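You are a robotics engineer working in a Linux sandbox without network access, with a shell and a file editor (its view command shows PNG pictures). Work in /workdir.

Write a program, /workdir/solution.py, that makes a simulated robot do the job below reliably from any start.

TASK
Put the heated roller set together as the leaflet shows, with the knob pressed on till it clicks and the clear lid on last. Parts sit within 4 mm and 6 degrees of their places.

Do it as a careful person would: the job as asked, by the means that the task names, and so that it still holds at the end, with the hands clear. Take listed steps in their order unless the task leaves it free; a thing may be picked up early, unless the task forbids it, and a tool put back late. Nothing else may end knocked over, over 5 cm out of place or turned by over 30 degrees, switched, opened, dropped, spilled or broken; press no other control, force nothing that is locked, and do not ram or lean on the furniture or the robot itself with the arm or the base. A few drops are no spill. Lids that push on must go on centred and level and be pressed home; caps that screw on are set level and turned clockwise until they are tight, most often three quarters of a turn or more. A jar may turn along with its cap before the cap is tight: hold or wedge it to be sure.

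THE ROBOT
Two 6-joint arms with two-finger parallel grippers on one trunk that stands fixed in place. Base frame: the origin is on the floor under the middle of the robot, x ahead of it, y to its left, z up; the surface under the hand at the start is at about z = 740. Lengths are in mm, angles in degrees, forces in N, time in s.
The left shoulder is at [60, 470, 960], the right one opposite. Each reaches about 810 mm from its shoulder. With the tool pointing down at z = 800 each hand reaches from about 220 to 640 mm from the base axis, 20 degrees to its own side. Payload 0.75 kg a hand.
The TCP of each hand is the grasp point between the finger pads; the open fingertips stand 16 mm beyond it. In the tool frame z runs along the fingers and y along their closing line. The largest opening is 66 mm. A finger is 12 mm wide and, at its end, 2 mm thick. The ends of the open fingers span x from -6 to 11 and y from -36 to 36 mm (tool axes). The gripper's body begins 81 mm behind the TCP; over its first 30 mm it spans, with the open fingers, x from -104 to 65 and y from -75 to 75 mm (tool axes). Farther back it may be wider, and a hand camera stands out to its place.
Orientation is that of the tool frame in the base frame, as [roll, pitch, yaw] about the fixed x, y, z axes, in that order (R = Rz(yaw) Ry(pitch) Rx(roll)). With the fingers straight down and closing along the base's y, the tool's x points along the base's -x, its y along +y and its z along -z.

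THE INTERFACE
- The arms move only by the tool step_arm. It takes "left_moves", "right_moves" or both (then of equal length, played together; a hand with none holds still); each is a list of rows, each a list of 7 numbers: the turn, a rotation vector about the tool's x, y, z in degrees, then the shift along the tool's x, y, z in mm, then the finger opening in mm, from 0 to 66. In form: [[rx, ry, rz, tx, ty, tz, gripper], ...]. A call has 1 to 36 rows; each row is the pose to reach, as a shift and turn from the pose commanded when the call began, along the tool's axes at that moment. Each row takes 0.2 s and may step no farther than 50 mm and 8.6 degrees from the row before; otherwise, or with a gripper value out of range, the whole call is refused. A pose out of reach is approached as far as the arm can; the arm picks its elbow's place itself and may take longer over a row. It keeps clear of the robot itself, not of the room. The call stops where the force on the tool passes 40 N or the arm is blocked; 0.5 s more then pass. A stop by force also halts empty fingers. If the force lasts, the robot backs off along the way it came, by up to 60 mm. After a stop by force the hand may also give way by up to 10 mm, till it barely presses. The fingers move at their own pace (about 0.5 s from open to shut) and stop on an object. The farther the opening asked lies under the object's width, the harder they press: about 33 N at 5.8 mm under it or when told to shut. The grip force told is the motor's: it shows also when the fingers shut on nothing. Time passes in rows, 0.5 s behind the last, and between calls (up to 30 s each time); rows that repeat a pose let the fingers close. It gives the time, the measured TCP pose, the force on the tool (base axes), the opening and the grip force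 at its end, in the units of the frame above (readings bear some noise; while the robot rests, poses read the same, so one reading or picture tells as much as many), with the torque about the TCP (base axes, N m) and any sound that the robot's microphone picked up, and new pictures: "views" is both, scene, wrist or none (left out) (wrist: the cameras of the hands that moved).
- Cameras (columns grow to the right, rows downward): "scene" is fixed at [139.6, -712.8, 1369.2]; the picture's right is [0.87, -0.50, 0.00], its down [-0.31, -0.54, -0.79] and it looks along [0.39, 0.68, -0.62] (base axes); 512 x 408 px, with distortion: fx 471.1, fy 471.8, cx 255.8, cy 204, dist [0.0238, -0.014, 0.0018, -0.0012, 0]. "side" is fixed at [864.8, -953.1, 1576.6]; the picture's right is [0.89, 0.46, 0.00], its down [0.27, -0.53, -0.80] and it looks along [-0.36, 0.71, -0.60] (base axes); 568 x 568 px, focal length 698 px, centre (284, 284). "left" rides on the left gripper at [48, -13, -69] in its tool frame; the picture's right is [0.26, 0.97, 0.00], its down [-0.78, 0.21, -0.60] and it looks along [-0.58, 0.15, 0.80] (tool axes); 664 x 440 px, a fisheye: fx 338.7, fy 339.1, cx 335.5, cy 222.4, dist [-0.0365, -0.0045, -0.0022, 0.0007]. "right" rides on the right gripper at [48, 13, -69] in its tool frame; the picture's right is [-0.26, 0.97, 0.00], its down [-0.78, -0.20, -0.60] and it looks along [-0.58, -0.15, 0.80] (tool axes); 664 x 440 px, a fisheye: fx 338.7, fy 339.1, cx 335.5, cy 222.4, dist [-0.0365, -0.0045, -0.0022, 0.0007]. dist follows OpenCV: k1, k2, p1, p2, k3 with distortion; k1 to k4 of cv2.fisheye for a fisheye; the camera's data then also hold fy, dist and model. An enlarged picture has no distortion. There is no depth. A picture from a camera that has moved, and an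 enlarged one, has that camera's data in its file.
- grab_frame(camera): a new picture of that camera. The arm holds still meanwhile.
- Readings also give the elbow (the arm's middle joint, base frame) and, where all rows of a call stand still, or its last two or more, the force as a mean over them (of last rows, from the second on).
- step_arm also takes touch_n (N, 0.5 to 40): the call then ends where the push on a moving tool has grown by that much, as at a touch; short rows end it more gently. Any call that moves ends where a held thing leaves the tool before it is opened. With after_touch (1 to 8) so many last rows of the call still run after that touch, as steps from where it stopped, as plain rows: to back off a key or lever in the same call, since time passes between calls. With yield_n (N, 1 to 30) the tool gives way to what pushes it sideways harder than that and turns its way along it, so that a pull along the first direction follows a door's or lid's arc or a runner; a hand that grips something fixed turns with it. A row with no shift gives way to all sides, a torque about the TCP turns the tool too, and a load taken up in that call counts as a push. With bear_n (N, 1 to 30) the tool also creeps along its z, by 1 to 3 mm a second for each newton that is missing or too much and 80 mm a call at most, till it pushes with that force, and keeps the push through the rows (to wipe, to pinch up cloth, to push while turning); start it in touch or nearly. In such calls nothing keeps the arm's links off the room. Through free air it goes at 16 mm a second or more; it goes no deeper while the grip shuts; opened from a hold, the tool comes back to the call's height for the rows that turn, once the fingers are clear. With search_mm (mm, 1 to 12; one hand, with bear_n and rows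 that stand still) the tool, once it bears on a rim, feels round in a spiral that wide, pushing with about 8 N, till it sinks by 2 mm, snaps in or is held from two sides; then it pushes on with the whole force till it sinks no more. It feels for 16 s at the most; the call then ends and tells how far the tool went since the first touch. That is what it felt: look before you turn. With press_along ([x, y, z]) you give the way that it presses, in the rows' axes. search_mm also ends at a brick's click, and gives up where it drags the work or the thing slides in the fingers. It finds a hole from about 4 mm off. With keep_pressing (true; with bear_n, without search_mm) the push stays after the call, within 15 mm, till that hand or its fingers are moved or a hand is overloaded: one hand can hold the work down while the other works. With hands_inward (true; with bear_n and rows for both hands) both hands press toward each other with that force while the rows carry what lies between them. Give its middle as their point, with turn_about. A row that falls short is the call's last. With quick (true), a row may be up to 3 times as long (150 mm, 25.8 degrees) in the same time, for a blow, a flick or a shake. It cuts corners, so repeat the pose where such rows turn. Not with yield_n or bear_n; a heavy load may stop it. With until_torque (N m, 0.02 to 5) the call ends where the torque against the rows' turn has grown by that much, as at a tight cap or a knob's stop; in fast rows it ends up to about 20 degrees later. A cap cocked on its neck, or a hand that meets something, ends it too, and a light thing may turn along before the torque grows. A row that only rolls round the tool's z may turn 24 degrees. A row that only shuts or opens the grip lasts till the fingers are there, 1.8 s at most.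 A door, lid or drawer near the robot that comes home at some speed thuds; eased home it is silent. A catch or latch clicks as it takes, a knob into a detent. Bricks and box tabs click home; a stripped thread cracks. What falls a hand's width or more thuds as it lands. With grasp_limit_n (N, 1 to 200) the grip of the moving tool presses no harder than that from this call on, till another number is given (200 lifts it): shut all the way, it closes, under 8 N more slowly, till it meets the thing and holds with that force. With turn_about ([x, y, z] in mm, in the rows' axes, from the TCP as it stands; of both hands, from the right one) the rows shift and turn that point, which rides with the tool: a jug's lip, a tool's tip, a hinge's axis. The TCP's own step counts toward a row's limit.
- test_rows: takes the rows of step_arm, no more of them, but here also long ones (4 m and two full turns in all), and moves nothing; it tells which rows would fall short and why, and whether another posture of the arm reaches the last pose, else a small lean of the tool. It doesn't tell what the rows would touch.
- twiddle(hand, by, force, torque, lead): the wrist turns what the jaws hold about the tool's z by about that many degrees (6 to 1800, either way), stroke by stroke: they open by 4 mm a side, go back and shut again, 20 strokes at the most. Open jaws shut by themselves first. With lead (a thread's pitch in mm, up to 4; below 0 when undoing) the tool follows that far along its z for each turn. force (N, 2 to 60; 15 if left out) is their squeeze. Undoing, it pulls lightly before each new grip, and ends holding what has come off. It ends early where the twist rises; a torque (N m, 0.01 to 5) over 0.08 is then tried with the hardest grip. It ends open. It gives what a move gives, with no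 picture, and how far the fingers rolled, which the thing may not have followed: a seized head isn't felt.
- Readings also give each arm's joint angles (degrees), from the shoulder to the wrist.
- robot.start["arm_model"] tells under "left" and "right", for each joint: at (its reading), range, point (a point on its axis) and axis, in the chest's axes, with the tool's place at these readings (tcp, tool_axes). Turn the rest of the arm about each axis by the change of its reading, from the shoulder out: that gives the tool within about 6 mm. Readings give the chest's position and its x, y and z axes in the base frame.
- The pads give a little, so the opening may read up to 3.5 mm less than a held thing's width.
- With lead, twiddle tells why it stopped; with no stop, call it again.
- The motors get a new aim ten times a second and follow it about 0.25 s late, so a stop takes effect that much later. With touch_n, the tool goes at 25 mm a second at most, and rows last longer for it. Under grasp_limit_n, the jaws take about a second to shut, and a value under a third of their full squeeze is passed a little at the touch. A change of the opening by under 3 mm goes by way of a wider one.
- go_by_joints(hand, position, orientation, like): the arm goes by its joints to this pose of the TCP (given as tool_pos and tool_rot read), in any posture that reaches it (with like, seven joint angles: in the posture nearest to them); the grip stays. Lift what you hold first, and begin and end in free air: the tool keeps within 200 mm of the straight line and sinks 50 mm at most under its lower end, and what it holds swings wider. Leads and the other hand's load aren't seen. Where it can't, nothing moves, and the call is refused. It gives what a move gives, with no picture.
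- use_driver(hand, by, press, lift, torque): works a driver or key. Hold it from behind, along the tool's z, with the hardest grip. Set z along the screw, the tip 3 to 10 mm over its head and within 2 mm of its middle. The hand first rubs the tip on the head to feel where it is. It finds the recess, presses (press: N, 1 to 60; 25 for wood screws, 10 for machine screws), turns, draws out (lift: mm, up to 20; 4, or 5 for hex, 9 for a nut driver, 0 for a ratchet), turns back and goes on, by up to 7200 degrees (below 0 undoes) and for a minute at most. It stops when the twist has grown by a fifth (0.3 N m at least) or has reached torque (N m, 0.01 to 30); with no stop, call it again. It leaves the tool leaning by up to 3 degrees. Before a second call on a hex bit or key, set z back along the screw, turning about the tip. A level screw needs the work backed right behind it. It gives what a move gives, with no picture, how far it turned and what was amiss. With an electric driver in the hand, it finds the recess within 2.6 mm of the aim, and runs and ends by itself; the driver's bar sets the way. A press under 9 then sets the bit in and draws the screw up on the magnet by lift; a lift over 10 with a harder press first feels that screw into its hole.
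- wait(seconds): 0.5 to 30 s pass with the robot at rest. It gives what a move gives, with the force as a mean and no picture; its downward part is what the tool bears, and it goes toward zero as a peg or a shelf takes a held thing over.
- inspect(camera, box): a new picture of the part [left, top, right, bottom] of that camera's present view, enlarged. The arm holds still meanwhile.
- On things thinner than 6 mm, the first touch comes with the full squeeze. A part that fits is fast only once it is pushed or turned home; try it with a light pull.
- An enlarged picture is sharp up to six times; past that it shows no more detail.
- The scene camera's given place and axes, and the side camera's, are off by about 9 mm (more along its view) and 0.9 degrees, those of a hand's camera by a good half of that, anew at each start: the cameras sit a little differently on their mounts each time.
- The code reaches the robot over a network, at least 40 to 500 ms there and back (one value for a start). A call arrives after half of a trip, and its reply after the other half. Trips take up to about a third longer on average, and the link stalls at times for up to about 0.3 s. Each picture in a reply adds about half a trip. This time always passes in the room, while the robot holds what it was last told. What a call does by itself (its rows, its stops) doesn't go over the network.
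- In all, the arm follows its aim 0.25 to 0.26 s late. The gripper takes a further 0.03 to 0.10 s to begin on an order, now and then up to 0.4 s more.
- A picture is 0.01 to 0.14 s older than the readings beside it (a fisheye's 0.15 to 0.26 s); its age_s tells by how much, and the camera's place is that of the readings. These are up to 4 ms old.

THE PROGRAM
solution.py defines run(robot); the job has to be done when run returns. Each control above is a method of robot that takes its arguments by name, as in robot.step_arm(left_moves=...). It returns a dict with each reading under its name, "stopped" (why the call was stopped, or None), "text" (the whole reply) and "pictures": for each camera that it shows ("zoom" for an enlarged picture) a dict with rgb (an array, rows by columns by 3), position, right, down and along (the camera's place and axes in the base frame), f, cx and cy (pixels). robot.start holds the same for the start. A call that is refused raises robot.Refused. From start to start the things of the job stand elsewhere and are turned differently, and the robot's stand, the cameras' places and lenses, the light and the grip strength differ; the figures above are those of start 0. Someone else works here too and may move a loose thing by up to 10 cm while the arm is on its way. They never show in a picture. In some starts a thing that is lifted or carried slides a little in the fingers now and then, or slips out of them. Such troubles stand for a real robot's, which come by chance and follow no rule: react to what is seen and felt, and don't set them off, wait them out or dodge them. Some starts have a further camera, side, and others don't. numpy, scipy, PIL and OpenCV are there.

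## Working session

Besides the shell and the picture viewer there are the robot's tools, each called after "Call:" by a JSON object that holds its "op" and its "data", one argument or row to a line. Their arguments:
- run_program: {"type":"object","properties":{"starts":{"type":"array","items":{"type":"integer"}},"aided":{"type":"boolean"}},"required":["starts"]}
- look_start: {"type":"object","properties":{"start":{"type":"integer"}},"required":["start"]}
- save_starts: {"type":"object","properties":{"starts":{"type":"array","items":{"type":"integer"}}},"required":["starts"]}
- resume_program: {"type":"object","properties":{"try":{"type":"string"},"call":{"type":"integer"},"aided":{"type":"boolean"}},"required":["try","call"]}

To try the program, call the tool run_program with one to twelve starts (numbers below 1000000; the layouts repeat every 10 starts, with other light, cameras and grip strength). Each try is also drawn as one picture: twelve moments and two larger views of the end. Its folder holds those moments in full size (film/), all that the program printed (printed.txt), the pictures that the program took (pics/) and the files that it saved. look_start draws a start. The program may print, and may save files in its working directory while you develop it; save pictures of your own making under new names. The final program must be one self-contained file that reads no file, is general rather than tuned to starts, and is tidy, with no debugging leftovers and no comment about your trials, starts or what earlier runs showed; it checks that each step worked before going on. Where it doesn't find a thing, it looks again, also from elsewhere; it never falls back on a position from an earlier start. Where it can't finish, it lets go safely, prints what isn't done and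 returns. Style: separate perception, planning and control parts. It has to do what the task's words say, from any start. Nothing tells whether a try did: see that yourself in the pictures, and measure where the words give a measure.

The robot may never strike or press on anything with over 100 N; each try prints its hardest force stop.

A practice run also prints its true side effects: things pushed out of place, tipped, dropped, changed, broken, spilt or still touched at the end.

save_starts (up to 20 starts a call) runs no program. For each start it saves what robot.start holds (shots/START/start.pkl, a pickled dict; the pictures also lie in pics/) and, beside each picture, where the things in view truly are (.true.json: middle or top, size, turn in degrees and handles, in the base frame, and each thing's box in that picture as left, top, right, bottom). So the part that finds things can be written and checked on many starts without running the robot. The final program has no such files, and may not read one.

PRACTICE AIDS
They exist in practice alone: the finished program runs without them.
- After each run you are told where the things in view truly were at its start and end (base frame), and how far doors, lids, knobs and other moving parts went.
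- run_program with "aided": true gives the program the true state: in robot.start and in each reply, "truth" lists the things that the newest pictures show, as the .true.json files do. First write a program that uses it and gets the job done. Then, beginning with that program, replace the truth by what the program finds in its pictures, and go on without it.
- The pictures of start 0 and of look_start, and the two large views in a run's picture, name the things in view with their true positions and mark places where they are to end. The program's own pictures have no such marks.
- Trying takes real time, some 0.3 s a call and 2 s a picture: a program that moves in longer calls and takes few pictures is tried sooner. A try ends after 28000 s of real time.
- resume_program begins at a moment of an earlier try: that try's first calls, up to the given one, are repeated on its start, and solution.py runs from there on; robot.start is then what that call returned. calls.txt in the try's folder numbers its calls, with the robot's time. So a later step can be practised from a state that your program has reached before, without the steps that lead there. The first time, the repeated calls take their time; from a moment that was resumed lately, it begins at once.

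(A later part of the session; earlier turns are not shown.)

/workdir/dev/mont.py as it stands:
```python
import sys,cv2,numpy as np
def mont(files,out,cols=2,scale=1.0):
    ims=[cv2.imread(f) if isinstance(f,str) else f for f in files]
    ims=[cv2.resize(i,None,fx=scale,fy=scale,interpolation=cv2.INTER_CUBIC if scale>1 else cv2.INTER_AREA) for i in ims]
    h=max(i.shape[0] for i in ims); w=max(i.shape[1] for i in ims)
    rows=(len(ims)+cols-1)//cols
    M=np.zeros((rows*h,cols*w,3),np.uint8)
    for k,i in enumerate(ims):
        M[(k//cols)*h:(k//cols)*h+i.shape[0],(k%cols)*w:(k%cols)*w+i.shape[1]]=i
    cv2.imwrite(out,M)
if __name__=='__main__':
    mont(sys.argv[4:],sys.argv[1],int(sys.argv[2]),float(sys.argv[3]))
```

View /workdir/dev/m.png

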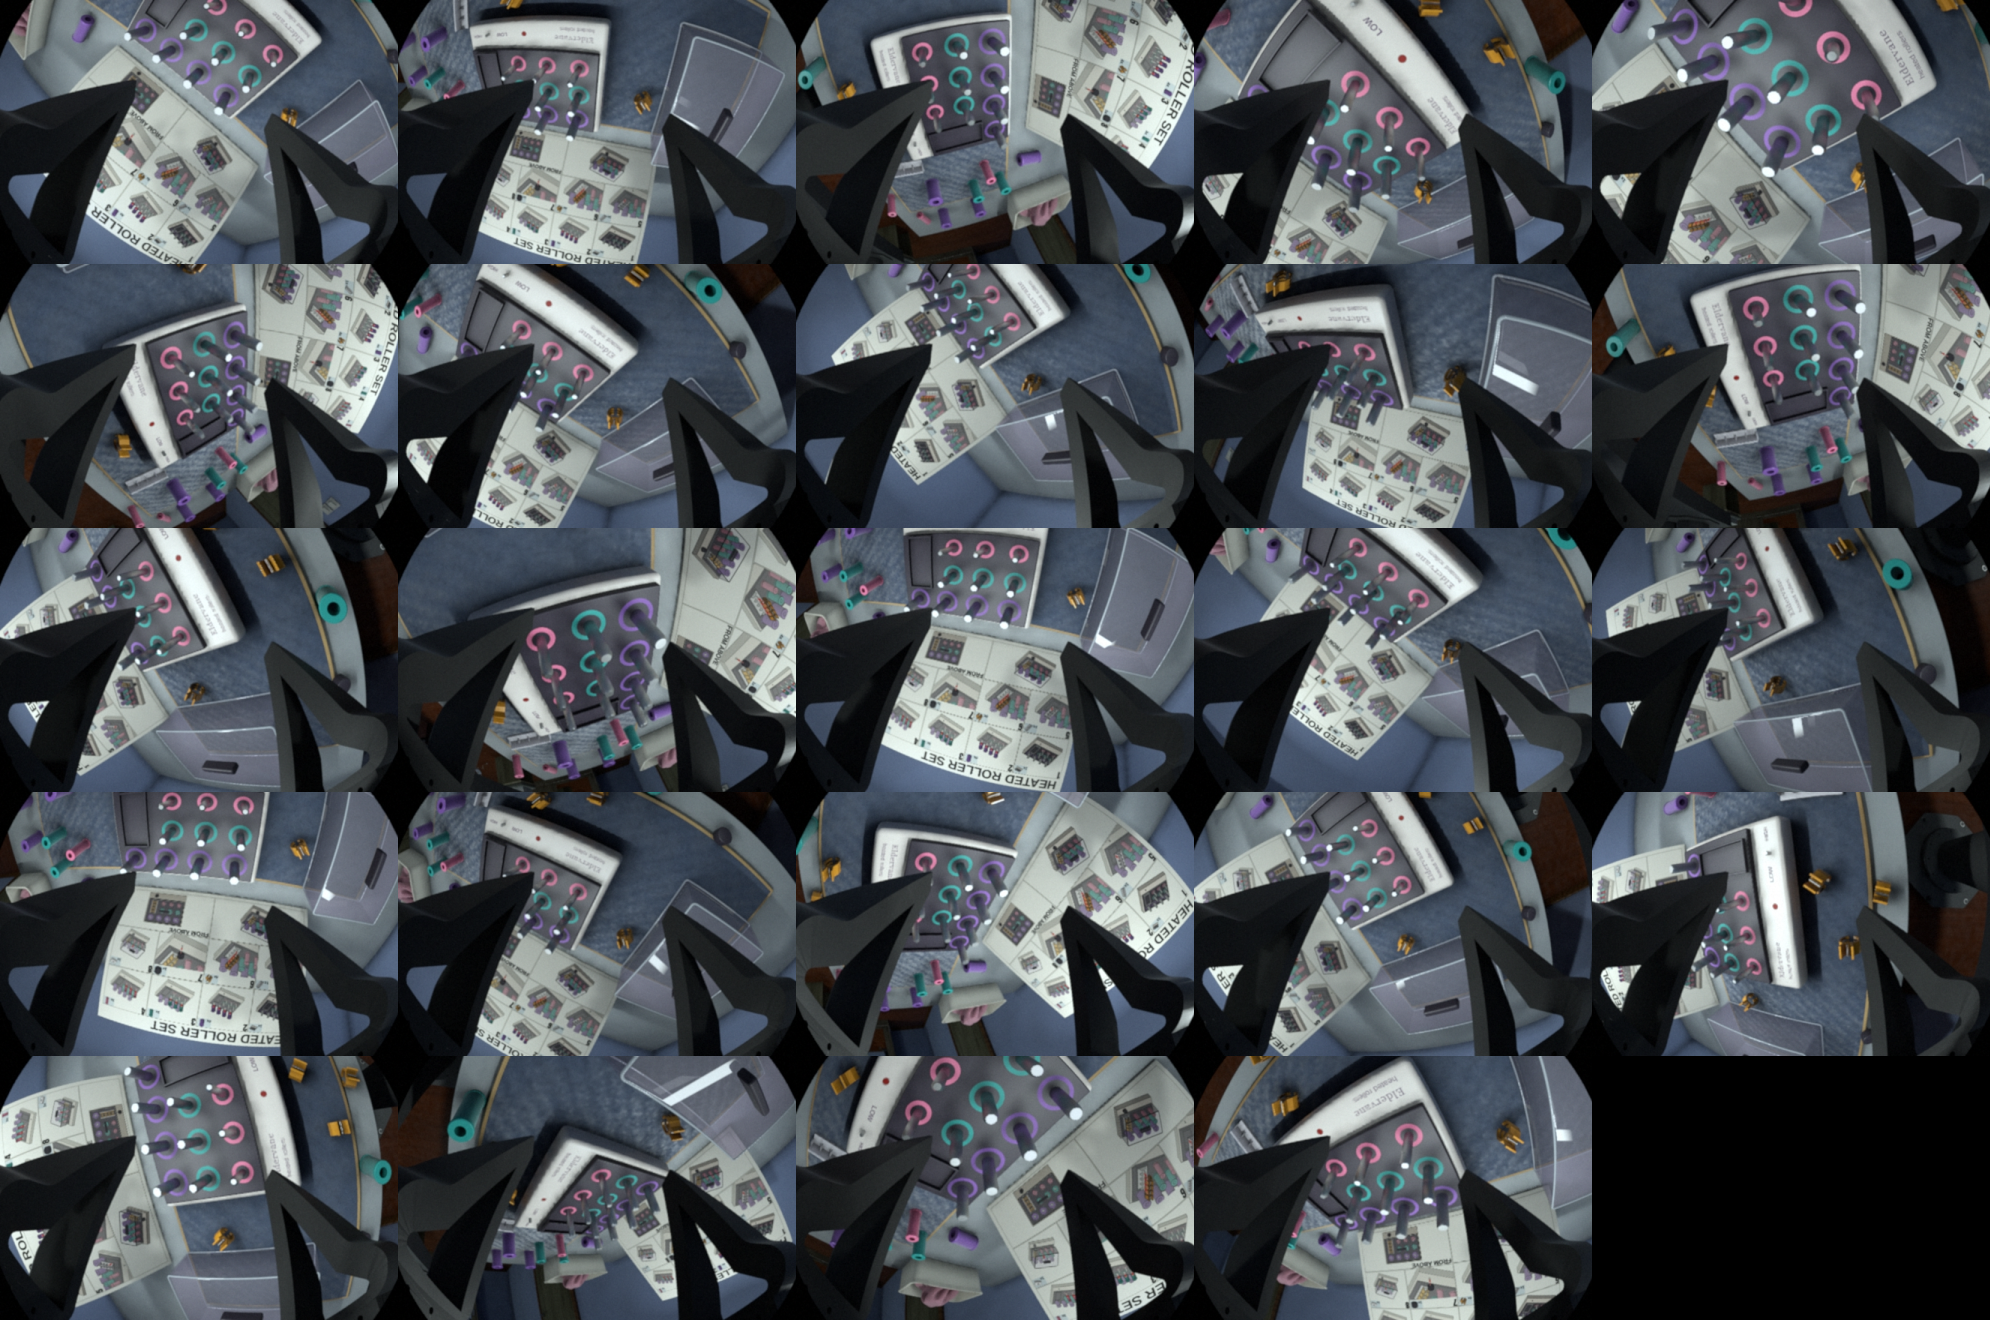

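View /workdir/dev/m2.png

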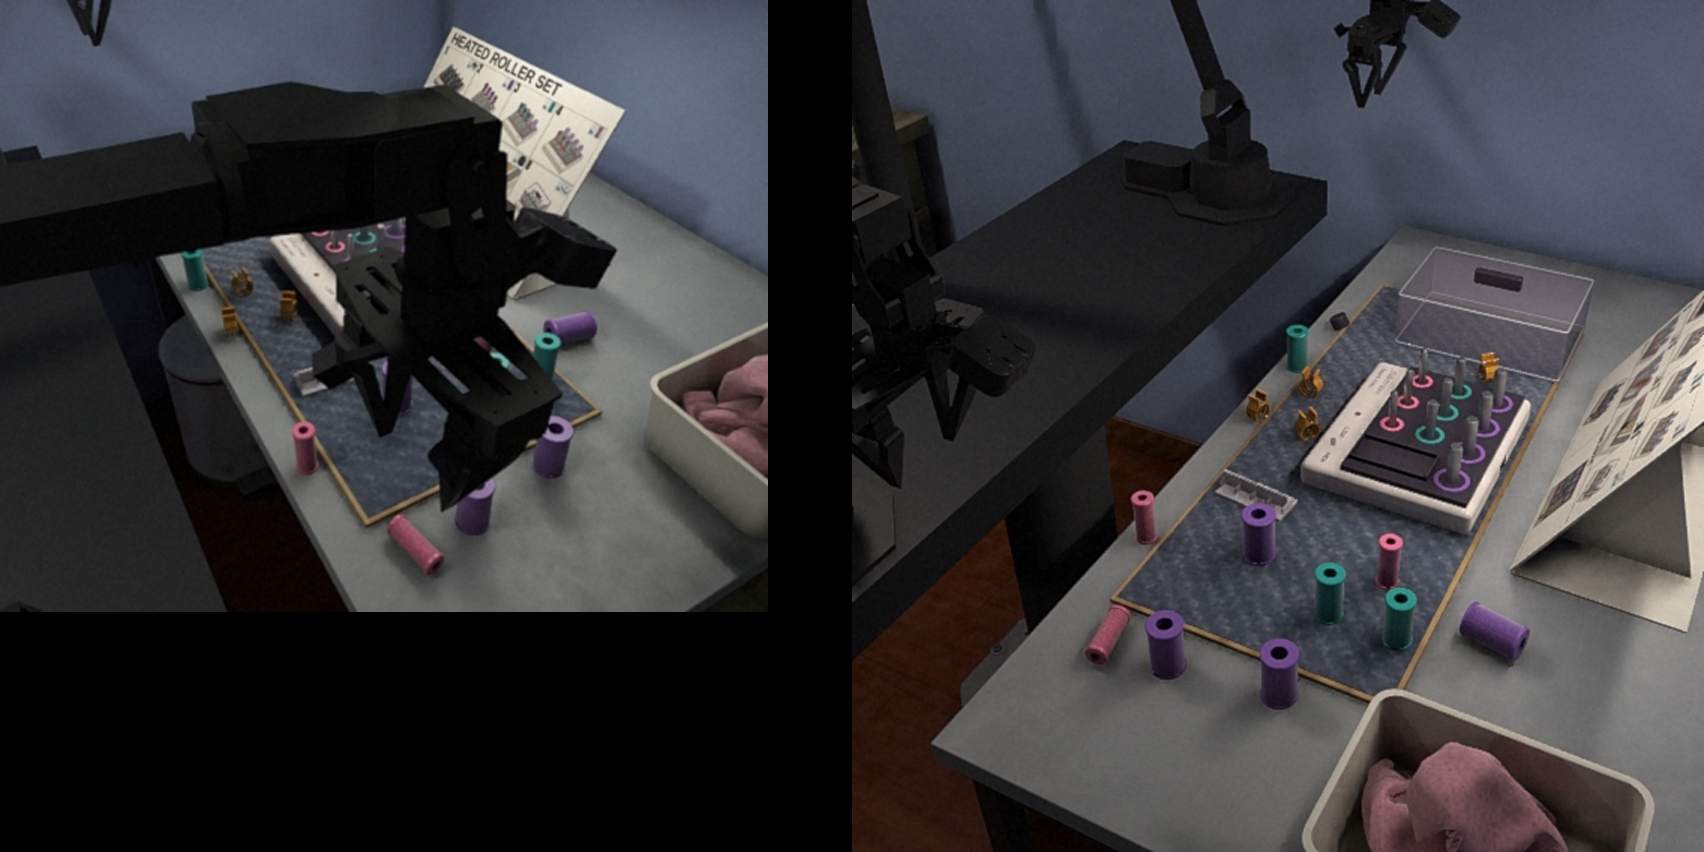

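```bash
cd /workdir; cat > dev/cam.py <<'E'
import numpy as np, cv2, pickle
from kin import *
class Cam:
    def __init__(s,pic=None):
        if pic is None: return
        s.rgb=pic['rgb']; s.p=np.array(pic['position'],float)
        U,_,V=np.linalg.svd(np.stack([pic['right'],pic['down'],pic['along']],1)); s.R=U@V
        s.f=np.array([pic['f'],pic.get('fy',pic['f'])]); s.c=np.array([pic['cx'],pic['cy']],float)
        s.model=pic.get('model'); s.k=pic.get('dist')
    def moved(s,p,R):
        o=Cam(); o.__dict__.update(s.__dict__); o.p=p; o.R=R; return o
    def proj(s,X): return s.projc((np.asarray(X,float)-s.p)@s.R)
    def projc(s,P):
        if s.model=='fisheye':
            r=np.hypot(P[...,0],P[...,1]); t=np.arctan2(r,P[...,2]); t2=t*t; k=s.k
            d=t*(1+t2*(k[0]+t2*(k[1]+t2*(k[2]+t2*k[3]))))
            return P[...,:2]*(d/np.maximum(r,1e-9))[...,None]*s.f+s.c
        u=P[...,:2]/np.maximum(P[...,2:],1e-3)
        if s.model=='radial':
            k=s.k; x,y=u[...,0],u[...,1]; r2=np.minimum(x*x+y*y,2); g=1+r2*(k[0]+r2*(k[1]+r2*k[4]))
            u=np.stack([x*g+2*k[2]*x*y+k[3]*(r2+2*x*x),y*g+k[2]*(r2+2*y*y)+2*k[3]*x*y],-1)
        return u*s.f+s.c
    def rayc(s,uv):
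        u=(np.asarray(uv,float)-s.c)/s.f
        if s.model=='fisheye':
            d=np.maximum(np.linalg.norm(u,axis=-1),1e-9); t=d.copy(); k=s.k
            for _ in range(8):
                t2=t*t; t=d/(1+t2*(k[0]+t2*(k[1]+t2*(k[2]+t2*k[3]))))
            return np.concatenate([u*(np.sin(t)/d)[...,None],np.cos(t)[...,None]],-1)
        v=np.concatenate([u,np.ones(u.shape[:-1]+(1,))],-1)
        if s.model=='radial':
            for _ in range(5): v[...,:2]+=(np.asarray(uv)-s.projc(v))/s.f
        return v/np.linalg.norm(v,axis=-1,keepdims=True)
    def ray(s,uv): return s.rayc(uv)@s.R.T
    def onz(s,uv,z):
        d=s.ray(uv); return s.p+d*((z-s.p[2])/d[...,2])[...,None]
    def top(s,x0,x1,y0,y1,z,res):
        X,Y=np.meshgrid(np.arange(x1,x0,-res),np.arange(y1,y0,-res),indexing='ij')
        uv=s.proj(np.stack([X,Y,0*X+z],-1)).astype(np.float32)
        return cv2.remap(s.rgb,uv[...,0],uv[...,1],cv2.INTER_LINEAR)
def load(run): return pickle.load(open(f'/workdir/runs/{run}/log.pkl','rb'))
def bgr(a): return np.ascontiguousarray(a[...,::-1])
E
cd dev; python3 - <<'E'
from cam import *; from mont import mont
L=load('004_start0')
ims=[]
for e in L:
    for c,p in e['r'].get('pictures',{}).items():
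        if len(ims)<12:
            im=bgr(Cam(p).top(400,700,-80,260,786,0.75)); 
            for x in range(400,700,50): cv2.line(im,(0,int((700-x)/.75)),(20,int((700-x)/.75)),(0,255,255))
            for y in range(-50,260,50): cv2.line(im,(int((260-y)/.75),0),(int((260-y)/.75),20),(0,255,255))
            ims.append(im)
mont(ims,'m.png',4,1)
E
```

```text
(no output)
```

View /workdir/dev/m.png

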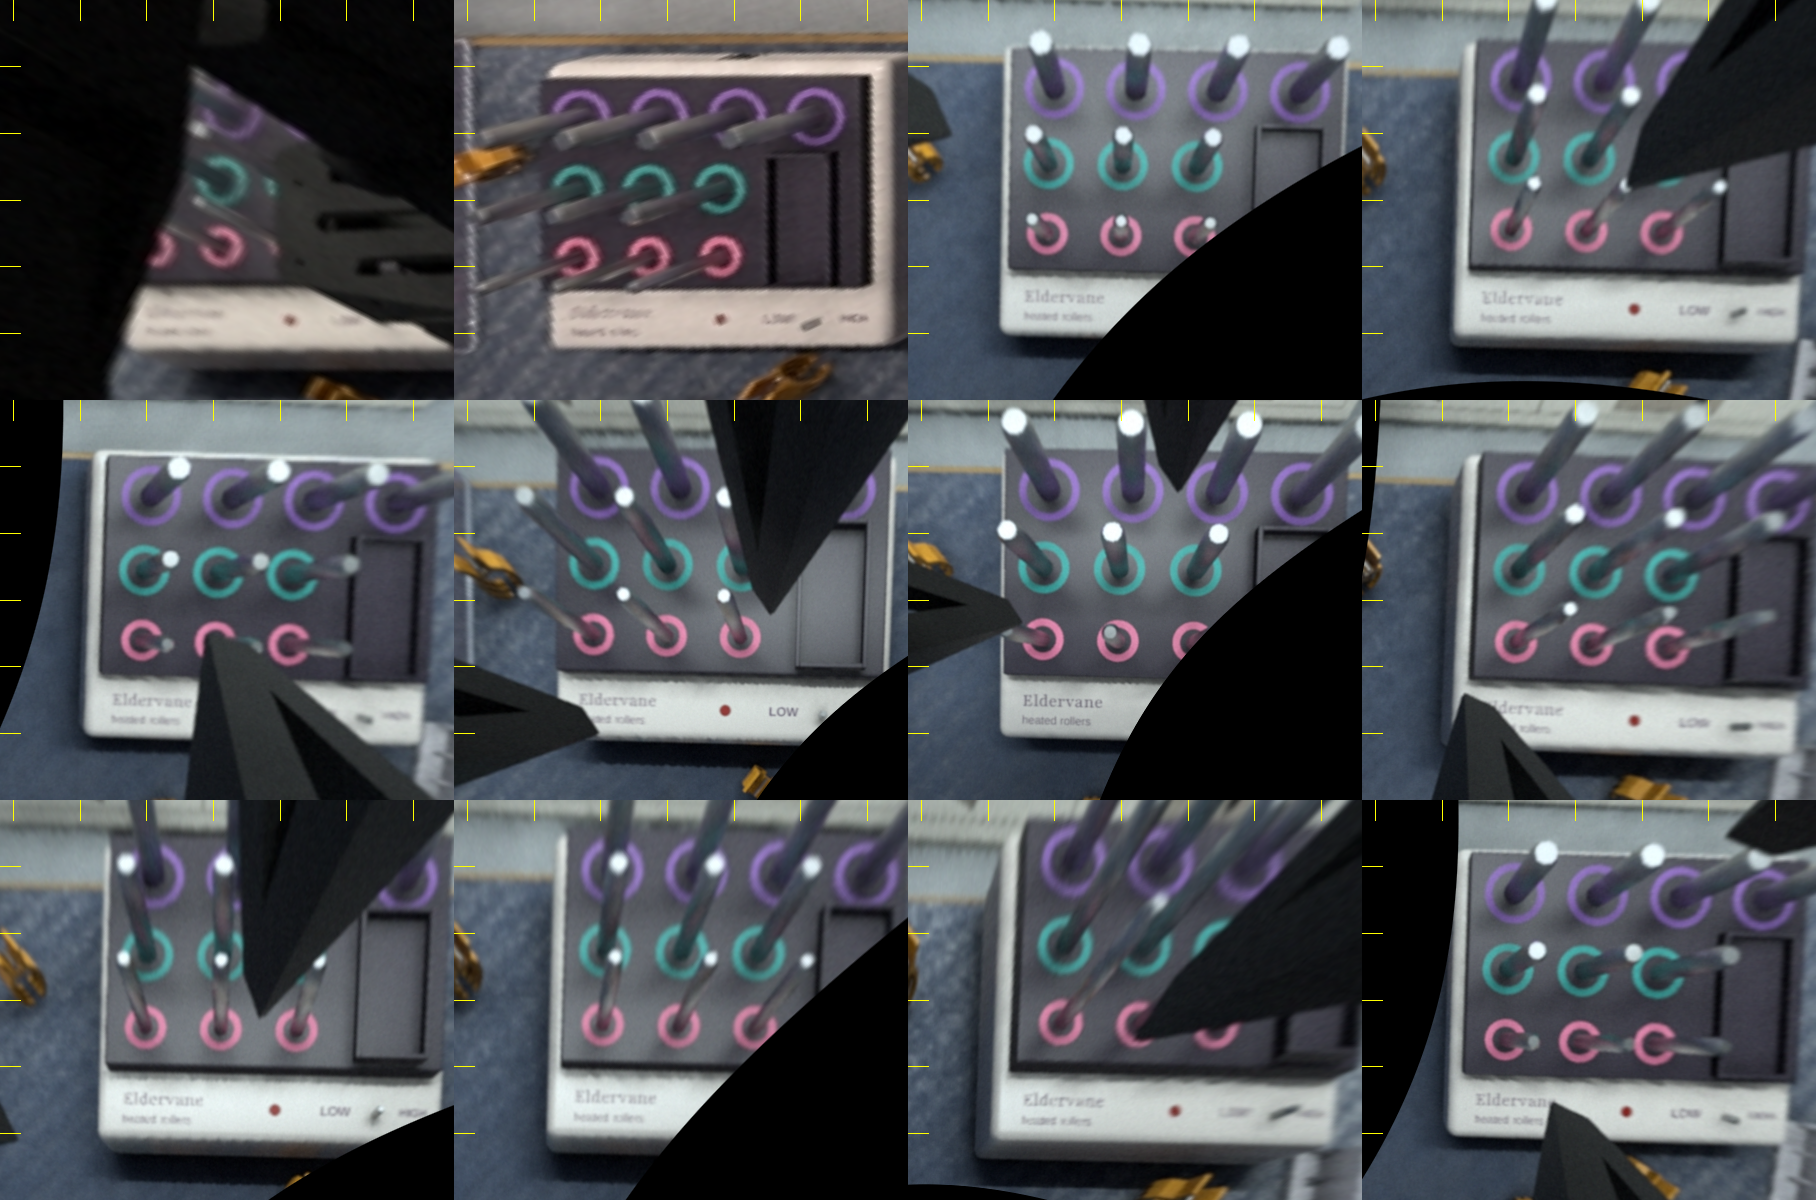

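```bash
cd /workdir; python3 dev/mont.py dev/m.png 5 0.58 $(for i in 1 2 3 4 5 6 7 8 9 10 11 12 13 14 15; do echo shots/$i/pics/000_left.png; done)  $(for i in 1 3 5 7 9 12 14 16 18 19; do echo shots/$i/pics/000_right.png; done)
```

```text
(no output)
```

View /workdir/dev/m.png

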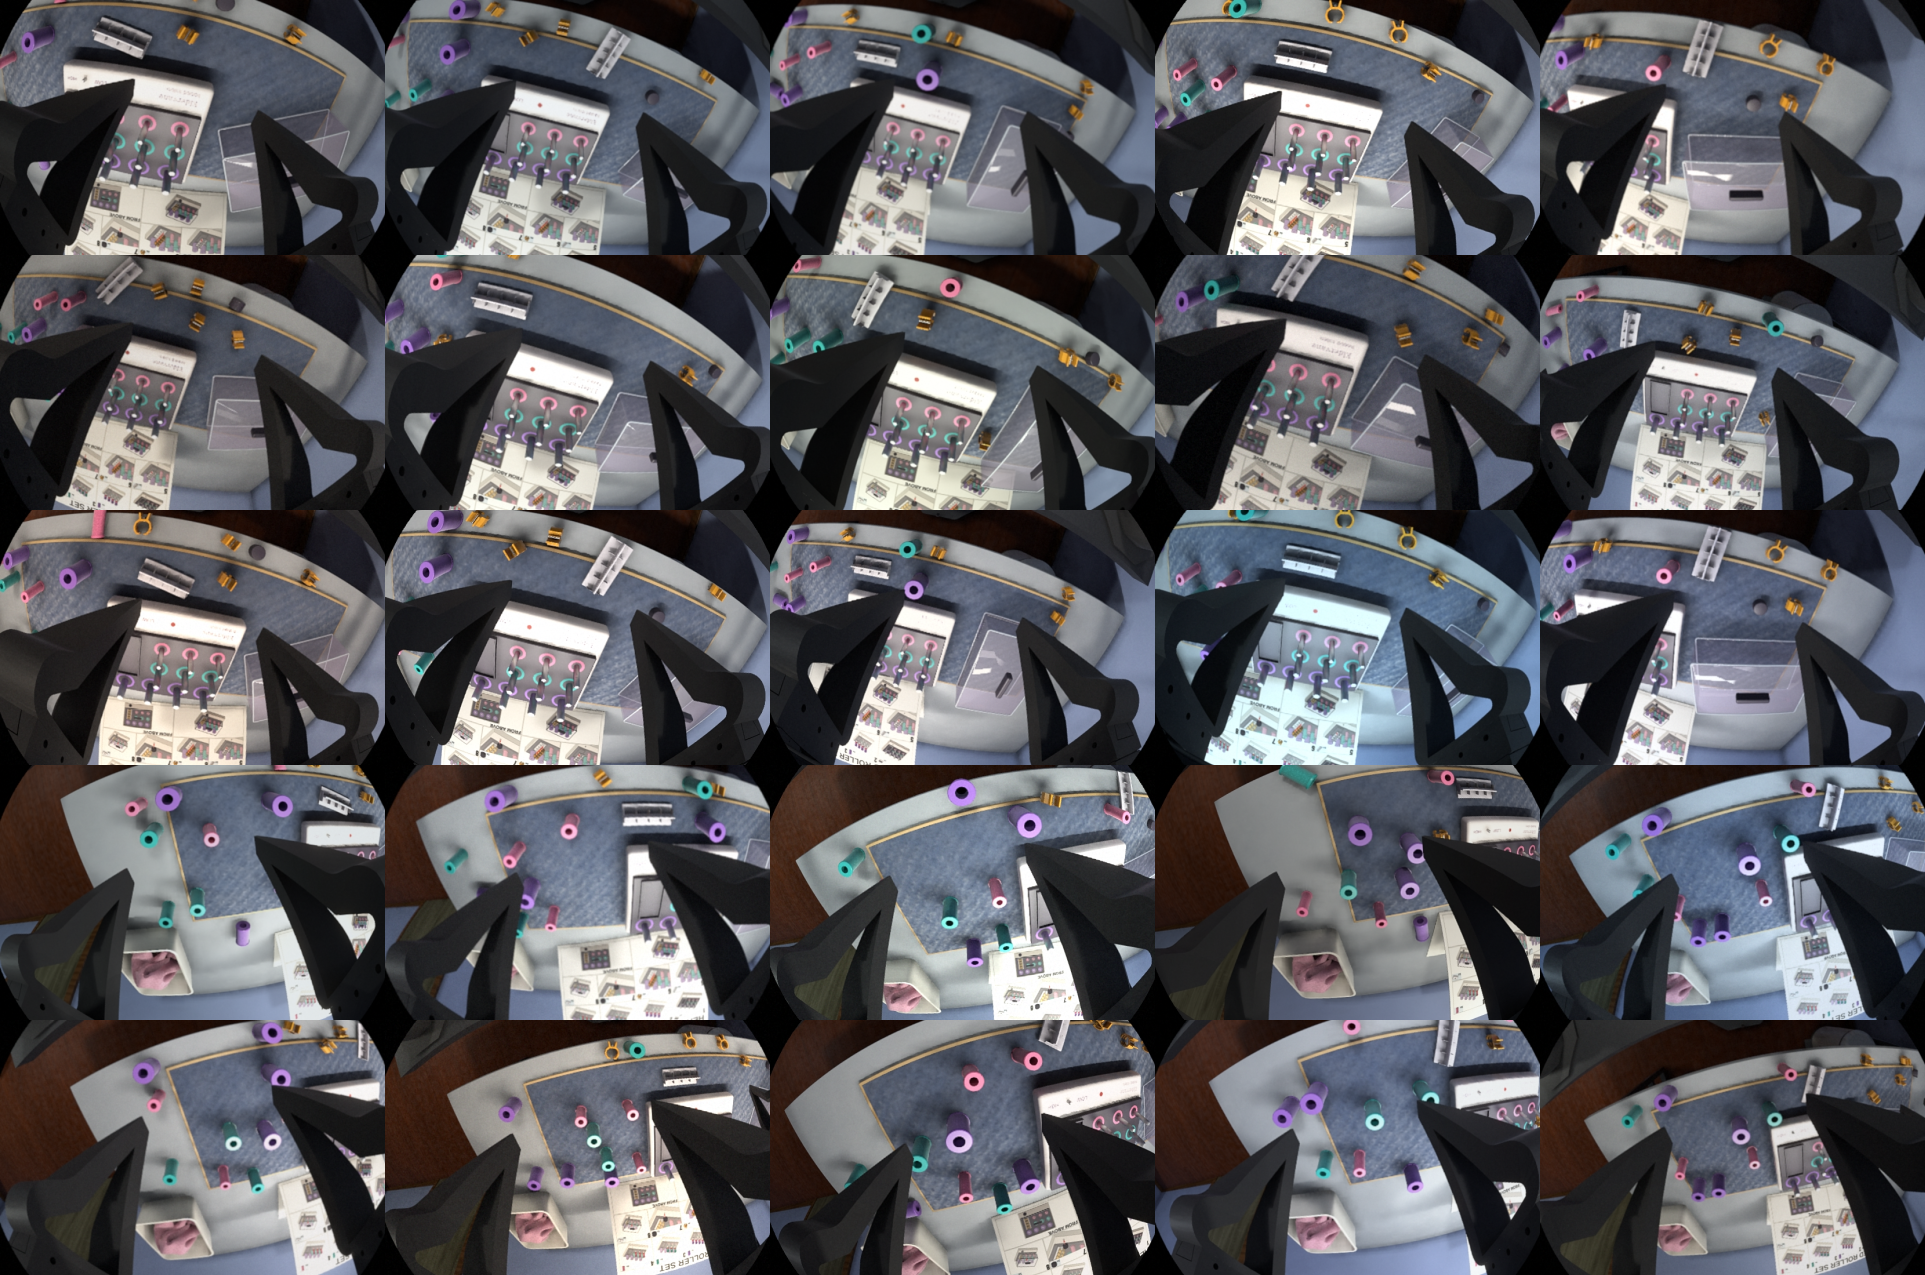

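```bash
cd /workdir/dev; cat > ba0.py <<'E'
from cam import *; from mont import mont
from scipy.optimize import least_squares
from scipy.ndimage import map_coordinates
def rings(g=None):
    # colour index, centre (u fwd, v left), outer, inner radius
    out=[]
    for j in range(4): out.append((0,54,87-58*j,21,16))
    for j in range(3): out.append((1,0,90-53*j,18,12))
    for j in range(3): out.append((2,-53,90-53*j,15,9))
    return np.array(out,float)
def chroma(rgb):
    f=cv2.GaussianBlur(rgb.astype(np.float32),(0,0),0.6); r,g,b=f[...,0],f[...,1],f[...,2]; s=(r+g+b)/3+25
    return np.stack([(0.5*(r+b)+0.3*(b-r)-g)/s,(0.8*g+0.2*b-r)/s,(r-0.8*g-0.2*b)/s],0)
def samp(im,uv): return map_coordinates(im,[uv[...,1],uv[...,0]],order=1,mode='constant',cval=np.nan)
A=np.linspace(0,2*np.pi,40,endpoint=False); E=np.stack([np.cos(A),np.sin(A),0*A],1)
def mv(c,x): return c.moved(c.p+x[:3],Rot.from_rotvec(x[3:]/200).as_matrix()@c.R)
def coarse(c,G,O):
    ch=chroma(c.rgb); best=(-1e9,)
    res=1.5
    X,Y=np.meshgrid(np.arange(-130,130,res),np.arange(-160,160,res),indexing='ij')
    uv=c.proj(np.stack([X,Y,0*X],-1)+O).astype(np.float32)
    T=np.stack([np.clip(cv2.remap(k,uv[...,0],uv[...,1],cv2.INTER_LINEAR),-.1,.5) for k in ch],-1)
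    for sc in (0.94,0.97,1,1.03,1.06):
      for yaw in (-3,0,3):
        P=G.copy(); P[:,1:3]=P[:,1:3]@rz(yaw)[:2,:2].T; P[:,1:]*=sc
        K=np.zeros((X.shape[0]-54,X.shape[1]-54,3),np.float32); x,y=X[27:-27,27:-27],Y[27:-27,27:-27]
        for k,u,v,ro,ri in P:
            d=np.hypot(x-u,y-v); m=(d<ro)&(d>ri); n=(d>ro+1)&(d<ro+6)
            K[m,int(k)]+=1/m.sum(); K[n,int(k)]-=1/n.sum()
        S=cv2.matchTemplate(T,K,cv2.TM_CCORR); i,j=np.unravel_index(S.argmax(),S.shape)
        if S.max()>best[0]: best=(S.max(),P[:,1:3]+[(i-27)*res,(j-27)*res])
    uv=c.proj(np.c_[best[1],np.zeros(10)]+O); X=np.c_[G[:,1:3],np.zeros(10)]+O
    x=least_squares(lambda x:np.r_[(mv(c,x).proj(X)-uv).ravel(),x*0.02],np.zeros(6)).x
    return mv(c,x),ch
def measure(c,ch,G,O,w):
    obs=[]
    for i,(k,u,v,ro,ri) in enumerate(G):
        for e,(r,sg) in enumerate(((ro,-1),(ri,1))):
            X=O+[u,v,0]+E*r; p=c.proj(X); t=c.proj(X+np.cross([0,0,1],E)*.1)-p; n=np.stack([t[:,1],-t[:,0]],1); n/=np.linalg.norm(n,axis=1,keepdims=True)
            n*=np.sign(((c.proj(X+E*.1)-p)*n).sum(1))[:,None]
            s=np.arange(-w-1,w+1.01,.25); pr=samp(ch[int(k)],p[:,None]+n[:,None]*s[:,None])
            g=sg*(pr[:,8:]-pr[:,:-8]); s2=s[4:-4]
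            for a in range(len(A)):
                if np.isnan(g[a]).any(): continue
                j=g[a].argmax()
                if g[a,j]<0.06 or j==0 or j==len(s2)-1: continue
                d=s2[j]+.25*.5*(g[a,j-1]-g[a,j+1])/(g[a,j-1]-2*g[a,j]+g[a,j+1]-1e-9)
                obs.append((i,e,a,*(p[a]+n[a]*d),*n[a],g[a,j]))
    return np.array(obs)
def resid(c,obs,G,O):
    i,e,a=obs[:,:3].T.astype(int); X=O+np.c_[G[i,1:3],0*i]+E[a]*G[i,3+e][:,None]
    return ((c.proj(X)-obs[:,3:5])*obs[:,5:7]).sum(1)
def fit(c,G,O):
    c,ch=coarse(c,G,O)
    for w in (4,3,2):
        obs=measure(c,ch,G,O,w)
        x=least_squares(lambda x:np.r_[resid(mv(c,x),obs,G,O),x*0.01],np.zeros(6),loss='cauchy',f_scale=.5).x; c=mv(c,x)
    return c,ch,obs
if __name__=='__main__':
    L=[e for e in load('004_start0') if e['side']!='x' and e['r'].get('pictures')]
    G=rings(); O=np.array([560,78,793.])
    for it in range(2):
        V=[fit(Cam(e['r']['pictures'][e['side']]),G,O) for e in L]
        for k in range(6):
            def f(x):
                g=G.copy(); g[:,1:]+=x.reshape(10,4); return np.concatenate([resid(c,o,g,O) for c,ch,o in V]+[x*.1])
            G[:,1:]+=least_squares(f,np.zeros(40),loss='cauchy',f_scale=.5).x.reshape(10,4)
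            V=[(mv(c,least_squares(lambda x:np.r_[resid(mv(c,x),o,G,O),x*0.01],np.zeros(6),loss='cauchy',f_scale=.5).x),ch,o) for c,ch,o in V]
        print(G.round(2))
    for e,(c,ch,o) in zip(L,V):
        c0=Cam(e['r']['pictures'][e['side']]); print(e['side'],len(o),np.median(abs(resid(c,o,G,O))).round(2),(c.p-c0.p).round(1),Rot.from_matrix(c.R@c0.R.T).as_rotvec(degrees=True).round(1))
    pickle.dump((G,O,[v[0] for v in V],[v[2] for v in V]),open('ba0.pkl','wb'))
E
time python3 ba0.py
```

```text
[[  0.    53.46  87.49  21.92  15.23]
 [  0.    53.36  28.99  21.95  15.01]
 [  0.    53.36 -29.37  21.98  15.01]
 [  0.    53.59 -87.81  21.89  15.13]
 [  1.    -0.67  90.3   18.52  12.13]
 [  1.    -0.74  36.97  18.54  11.93]
 [  1.    -0.67 -16.18  18.53  11.94]
 [  2.   -51.88  90.05  15.61   8.45]
 [  2.   -51.87  36.98  15.55   8.38]
 [  2.   -51.81 -16.01  15.52   8.41]]
[[  0.    52.96  87.59  22.14  14.9 ]
 [  0.    52.95  29.03  22.15  14.82]
 [  0.    53.09 -29.45  22.13  14.88]
 [  0.    53.44 -88.05  22.07  14.94]
 [  1.    -0.95  90.48  18.54  12.11]
 [  1.    -0.92  37.05  18.56  11.94]
 [  1.    -0.79 -16.29  18.57  11.96]
 [  2.   -51.61  90.27  15.71   8.39]
 [  2.   -51.52  36.98  15.68   8.35]
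 [  2.   -51.42 -16.22  15.71   8.32]]
left 679 0.31 [-10.1   8.7  -3.9] [0.8 0.6 1.6]
left 511 0.22 [-8.2  6.4 -0.5] [1.1 1.4 1.9]
left 665 0.33 [-10.9   8.   -0.9] [0.8 0.8 1.9]
left 547 0.34 [-5.  11.4  0.5] [0.9 1.3 1.7]
left 655 0.69 [-4.9  9.5 -2.7] [0.8 1.5 1.6]
left 667 0.31 [-8.1 11.2 -2.6] [0.5 0.9 2.4]
left 450 0.35 [-4.6 10.4 -2.9] [1.  1.3 1.9]
left 624 0.28 [-3.9  8.  -1.5] [0.7 2.  1.9]
left 461 0.4 [-7.2  6.7  1.3] [0.1 2.4 1.5]
left 689 0.3 [-10.9   8.9  -1.7] [0.9 0.9 1.9]
left 567 0.31 [-3.3 10.4 -4.2] [0.7 1.7 1.8]
left 550 0.34 [-8.9  9.9 -2.2] [0.6 1.4 1.9]
left 707 0.26 [-10.7   6.6  -1.2] [1.1 0.8 1.6]
left 615 0.31 [-2.  10.4 -3.5] [0.7 0.9 2.4]
left 544 0.3 [-5.5  5.5  0.7] [0.3 2.5 1.1]
left 689 0.24 [-12.3   7.1  -3.1] [1.2 0.4 1.7]
left 457 0.23 [-6.6  5.8 -0. ] [1.3 1.8 1.7]
left 571 0.28 [-9.7  8.  -0.9] [0.7 1.1 2.1]
left 695 0.23 [-7.7 10.  -3.8] [0.7 1.3 1.4]
left 534 0.29 [-1.3 11.4 -3.4] [0.7 1.7 1.8]
left 702 0.39 [-6.5  9.8 -3.9] [0.3 1.5 1.2]
left 546 0.44 [-9.4  7.3 -0.8] [0.8 1.5 2.1]
left 567 0.39 [-10.1   8.7  -1.8] [0.9 0.7 2.1]
left 650 0.36 [-8.3  7.7 -0.8] [1.  1.5 1.8]
right 609 0.49 [-4.8 14.2 14. ] [-2.6  0.8  3.5]
right 636 0.44 [-8.1 15.5  7.8] [-3.2  0.9  2.9]
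right 496 0.26 [-0.1  6.6  6.8] [-1.7 -0.2  3. ]
right 591 0.55 [-0.7  8.2  9.3] [-1.6  0.2  3.4]
right 551 0.39 [-9.9 14.4  9. ] [-2.8  0.3  3.8]
right 602 0.32 [-2.  12.2  8.7] [-2.1  0.7  3.2]
right 607 0.42 [-0.3  6.6  6.2] [-0.7 -0.5  3.8]
right 606 0.27 [-0.9  5.4  4.4] [-1.6 -1.   3.1]
right 488 0.22 [0.8 5.5 5.4] [-0.9  0.   3.2]
right 594 0.48 [-0.1 11.1 11.7] [-1.9  0.9  3.5]
right 522 0.34 [-10.6  15.2   6.5] [-2.5 -0.   3.7]
right 528 0.27 [-2.5  2.   0.8] [-1.3 -1.3  3.2]
right 403 0.21 [0.2 6.6 5.7] [-1.   0.1  3.1]
right 550 0.3 [-10.3  15.    6.6] [-3.2 -0.1  2.9]
right 615 0.39 [-1.7 13.3  9.7] [-1.5  1.   3.3]
right 580 0.34 [-0.8  9.   8.2] [-1.5 -0.3  3.4]
right 524 0.29 [-1.3 10.5  9.3] [-2.2  0.2  3.2]
right 616 0.4 [-8.2 15.   9.1] [-3.3  0.4  2.7]
right 658 0.27 [-5.2  3.8  1.1] [-1.9 -1.8  2.8]
right 468 0.34 [-0.2  7.6  9.3] [-2.3 -0.2  2.7]
right 422 0.28 [-0.2  2.4  2.8] [-0.8 -0.5  3.2]
right 484 0.3 [-3.3  1.9 -1.7] [-0.8 -1.6  3.2]
right 626 0.36 [-3.2 14.3  9.5] [-1.6  1.1  3.4]
right 521 0.37 [0.2 8.8 7.8] [-1.5  0.5  3.3]
real	0m39.259s
user	0m50.073s
sys	0m0.663s
```

```bash
cd /workdir/dev; cat > ba1.py <<'E'
from ba0 import *
from scipy.sparse import lil_matrix
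G,O,C,OB=pickle.load(open('ba0.pkl','rb'))
# post tops: bright blobs
def blobs(c):
    g=c.rgb.astype(np.float32).min(-1); th=cv2.morphologyEx(g,cv2.MORPH_TOPHAT,np.ones((25,25)))
    m=((g>0.75*np.percentile(g,99.9))&(th>60)).astype(np.uint8); n,lab,st,ce=cv2.connectedComponentsWithStats(m)
    return np.array([ce[i] for i in range(1,n) if 12<st[i,4]<600 and st[i,4]>0.6*st[i,2]*st[i,3]]).reshape(-1,2)
BL=[blobs(c) for c in C]
for h in range(40,70,2):
    n=0
    for c,b in zip(C,BL):
        if len(b): n+=(np.linalg.norm(c.proj(np.c_[G[:,1:3],np.full(10,h)]+O)[:,None]-b,axis=-1).min(1)<3).sum()
    print(h,n,end='; ')
import sys
H=np.full(10,float(sys.argv[1])); print()
CH=[chroma(c.rgb) for c in C]
for it in range(3):
    TP=[]
    for c,b in zip(C,BL):
        t=[]
        if len(b):
            D=np.linalg.norm(c.proj(np.c_[G[:,1:3],H]+O)[:,None]-b,axis=-1)
            t=[(i,*b[D[i].argmin()]) for i in range(10) if D[i].min()<(6 if it==0 else 2.5)]
        TP.append(np.array(t).reshape(-1,3))
    OB=[]
    for c,ch in zip(C,CH):
        o=measure(c,ch,G,O,2); d={(int(a[0]),int(a[1]),int(a[2])):a for a in o}
        OB.append(np.array([[k[0],0,k[2],*(a[3:5]+d[(k[0],1,k[2])][3:5])/2,*a[5:]] for k,a in d.items() if k[1]==0 and (k[0],1,k[2]) in d and min(a[7],d[(k[0],1,k[2])][7])>0.5*max(a[7],d[(k[0],1,k[2])][7])]))
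    def un(x):
        g=G.copy(); y=x[:40].reshape(10,4); g[:,1:3]+=y[:,:2]; g[:,3:]+=y[:,2:3]; return g,H+y[:,3]
    def f(x):
        g,h=un(x); g=g.copy(); g[:,3]=g[:,3:].mean(1); r=[x[:40]*.05]
        for k,(c,o,t) in enumerate(zip(C,OB,TP)):
            c=mv(c,x[40+6*k:46+6*k]); i=t[:,0].astype(int)
            r+=[resid(c,o,g,O),2*(c.proj(np.c_[g[i,1:3],h[i]]+O)-t[:,1:]).ravel()]
        return np.concatenate(r)
    n=40+6*len(C); S=lil_matrix((len(f(np.zeros(n))),n),dtype=int); S[:,:40]=1; a=40
    for k,(o,t) in enumerate(zip(OB,TP)): m=len(o)+2*len(t); S[a:a+m,40+6*k:46+6*k]=1; a+=m
    x=np.zeros(n)
    from scipy.optimize._numdiff import approx_derivative
    for _ in range(6):
        r=f(x); J=approx_derivative(f,x,method='2-point',abs_step=1e-3,sparsity=S); w=1/(1+(r/.4)**2); Jw=J.multiply(w[:,None]).tocsr()
        x-=np.linalg.solve((Jw.T@J).toarray()+1e-6*np.eye(n),Jw.T@r)
    G,H=un(x); C=[mv(c,x[40+6*k:46+6*k]) for k,c in enumerate(C)]
    print(np.median(abs(f(x))),sum(map(len,TP)))
print(np.c_[G,G[:,3:].mean(1),H].round(2))
pickle.dump((G,O,C,H),open('ba1.pkl','wb'))
E
time python3 ba1.py 54
```

```text
40 5; 42 8; 44 19; 46 51; 48 184; 50 196; 52 193; 54 64; 56 3; 58 0; 60 0; 62 0; 64 0; 66 0; 68 0; 
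0.2651236707801997 197
0.11196685644695144 196
0.11028589597094383 196
[[  0.    52.73  90.03  22.56  15.32  18.94  51.67]
 [  0.    53.84  30.06  22.59  15.26  18.92  51.64]
 [  0.    54.98 -29.89  22.55  15.3   18.92  51.44]
 [  0.    56.17 -89.84  22.47  15.34  18.91  51.23]
 [  1.    -2.17  92.14  18.88  12.44  15.66  51.62]
 [  1.    -1.15  37.33  18.96  12.33  15.64  51.51]
 [  1.    -0.11 -17.46  18.94  12.34  15.64  51.43]
 [  2.   -53.9   91.16  15.99   8.67  12.33  51.72]
 [  2.   -52.88  36.35  15.99   8.66  12.32  51.51]
 [  2.   -51.84 -18.4   16.02   8.63  12.33  51.5 ]]
real	0m8.480s
user	0m8.368s
sys	0m0.297s
```

```bash
cd /workdir/dev; cat > am0.py <<'E'
from ba0 import *
G,O,C,H=pickle.load(open('ba1.pkl','rb'))
L=[e for e in load('004_start0') if e['side']!='x' and e['r'].get('pictures')]
ALL=[e for e in load('004_start0') if e['side']!='x']
def chain(side,q):
    m=-1 if side=='left' else 1
    S=np.array([60,-470.*m,960]); R=rz(m*q[0]); P=[S,S]; A=[m*R[:,2],R[:,1]]
    R=R@ry(q[1]); p=S+R@UP; P.append(p); A.append(R[:,1])
    R=R@ry(q[2]-90); p=p+R[:,0]*FORE; P+=[p,p,p]; A.append(m*R[:,0])
    R=R@rx(m*q[3]); A.append(R[:,1]); R=R@ry(q[4]); A.append(m*R[:,0]); R=R@rx(m*q[5])@TOOL
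    return np.array(P),np.array(A),p+R[:,2]*HAND,R
def grav(side,q):
    P,A,p,R=chain(side,q)
    M=[(1,.79,P[1]+.7*(P[2]-P[1])),(2,.32,P[2]+.35*(P[3]-P[2])),(3,.41,P[2]+.85*(P[3]-P[2])),(4,.12,P[3]+R[:,2]*50),(5,.6,P[3]+R[:,2]*115-R[:,0]*12)]
    return np.array([sum(A[j]@np.cross((c-P[j])/1000,[0,0,-9.81*m]) for k,m,c in M if k>=j) for j in range(6)])
D=[]
for e,c in zip(L,C):
    s=e['side']; q=q6(e['r'],s); i=[k for k,a in enumerate(ALL) if a is e][0]; qp=q6(ALL[i-1]['r'],s)
    p,R=np.array(e['r'][s+'_tool_pos']),rpy(e['r'][s+'_tool_rot']); c0=Cam(e['r']['pictures'][s])
    D.append(dict(s=s,q=q,p=p,R=R,c=c,c0=c0,tau=grav(s,q),dir=np.sign(q-qp),qc=ik(s,e['p'],e['R'])))
CP={s:np.mean([d['R'].T@(d['c0'].p-d['p']) for d in D if d['s']==s],0) for s in ('left','right')}
CR={s:Rot.from_matrix([d['R'].T@d['c0'].R for d in D if d['s']==s]).mean().as_matrix() for s in CP}
if __name__=='__main__':
  print(CP,[np.std([d['R'].T@(d['c0'].p-d['p']) for d in D if d['s']==s],0) for s in CP]); print(CR)
  np.set_printoptions(suppress=True,linewidth=200,precision=2)
  for use in ([1,0,0,0],[1,1,0,0],[1,1,1,0],[1,1,0,1],[1,1,1,1]):
    def f(x,prior=True):
        r=[]
        Rb=rz(x[3]); 
        for d in D:
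            y=x[5:35] if d['s']=='left' else x[35:65]
            dq=y[6:12]*use[0]+y[12:18]*d['tau']*use[1]+y[18:24]*d['dir']*use[2]+y[24:30]*np.tanh(d['tau']/.05)*use[3]
            p0,R0=fk(d['s'],d['q']); p,R=fk(d['s'],d['q']+dq); Rd=R@R0.T
            cp=p+(d['p']-p0)+R@(CP[d['s']]+y[:3]); cR=Rd@d['c0'].R@Rot.from_rotvec(y[3:6],degrees=True).as_matrix()
            Ob=O+x[:3]; 
            # the base's middle as the camera sees it, and the turn
            seen=d['c'].R.T@(O-d['c'].p)*(1+x[4]/100)
            r.append(np.r_[cp+cR@seen-Ob,3*Rot.from_matrix(Rb@d['c'].R@cR.T).as_rotvec(degrees=True)])
        return np.r_[np.ravel(r),x*.03] if prior else np.array(r)
    x=least_squares(f,np.zeros(65)).x; r=f(x,False)
    print(use,'rms',r.std(0)/[1,1,1,3,3,3]); print(x[:5]); print(x[5:35].reshape(5,6)); print(x[35:].reshape(5,6))
E
time python3 am0.py
```

```text
Traceback (most recent call last):
  File "/workdir/dev/am0.py", line 18, in <module>
    s=e['side']; q=q6(e['r'],s); i=[k for k,a in enumerate(ALL) if a is e][0]; qp=q6(ALL[i-1]['r'],s)
                                   ~~~~~~~~~~~~~~~~~~~~~~~~~~~~~~~~~~~~~~~^^^
IndexError: list index out of range

real	0m0.603s
user	0m0.584s
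sys	0m0.160s
```

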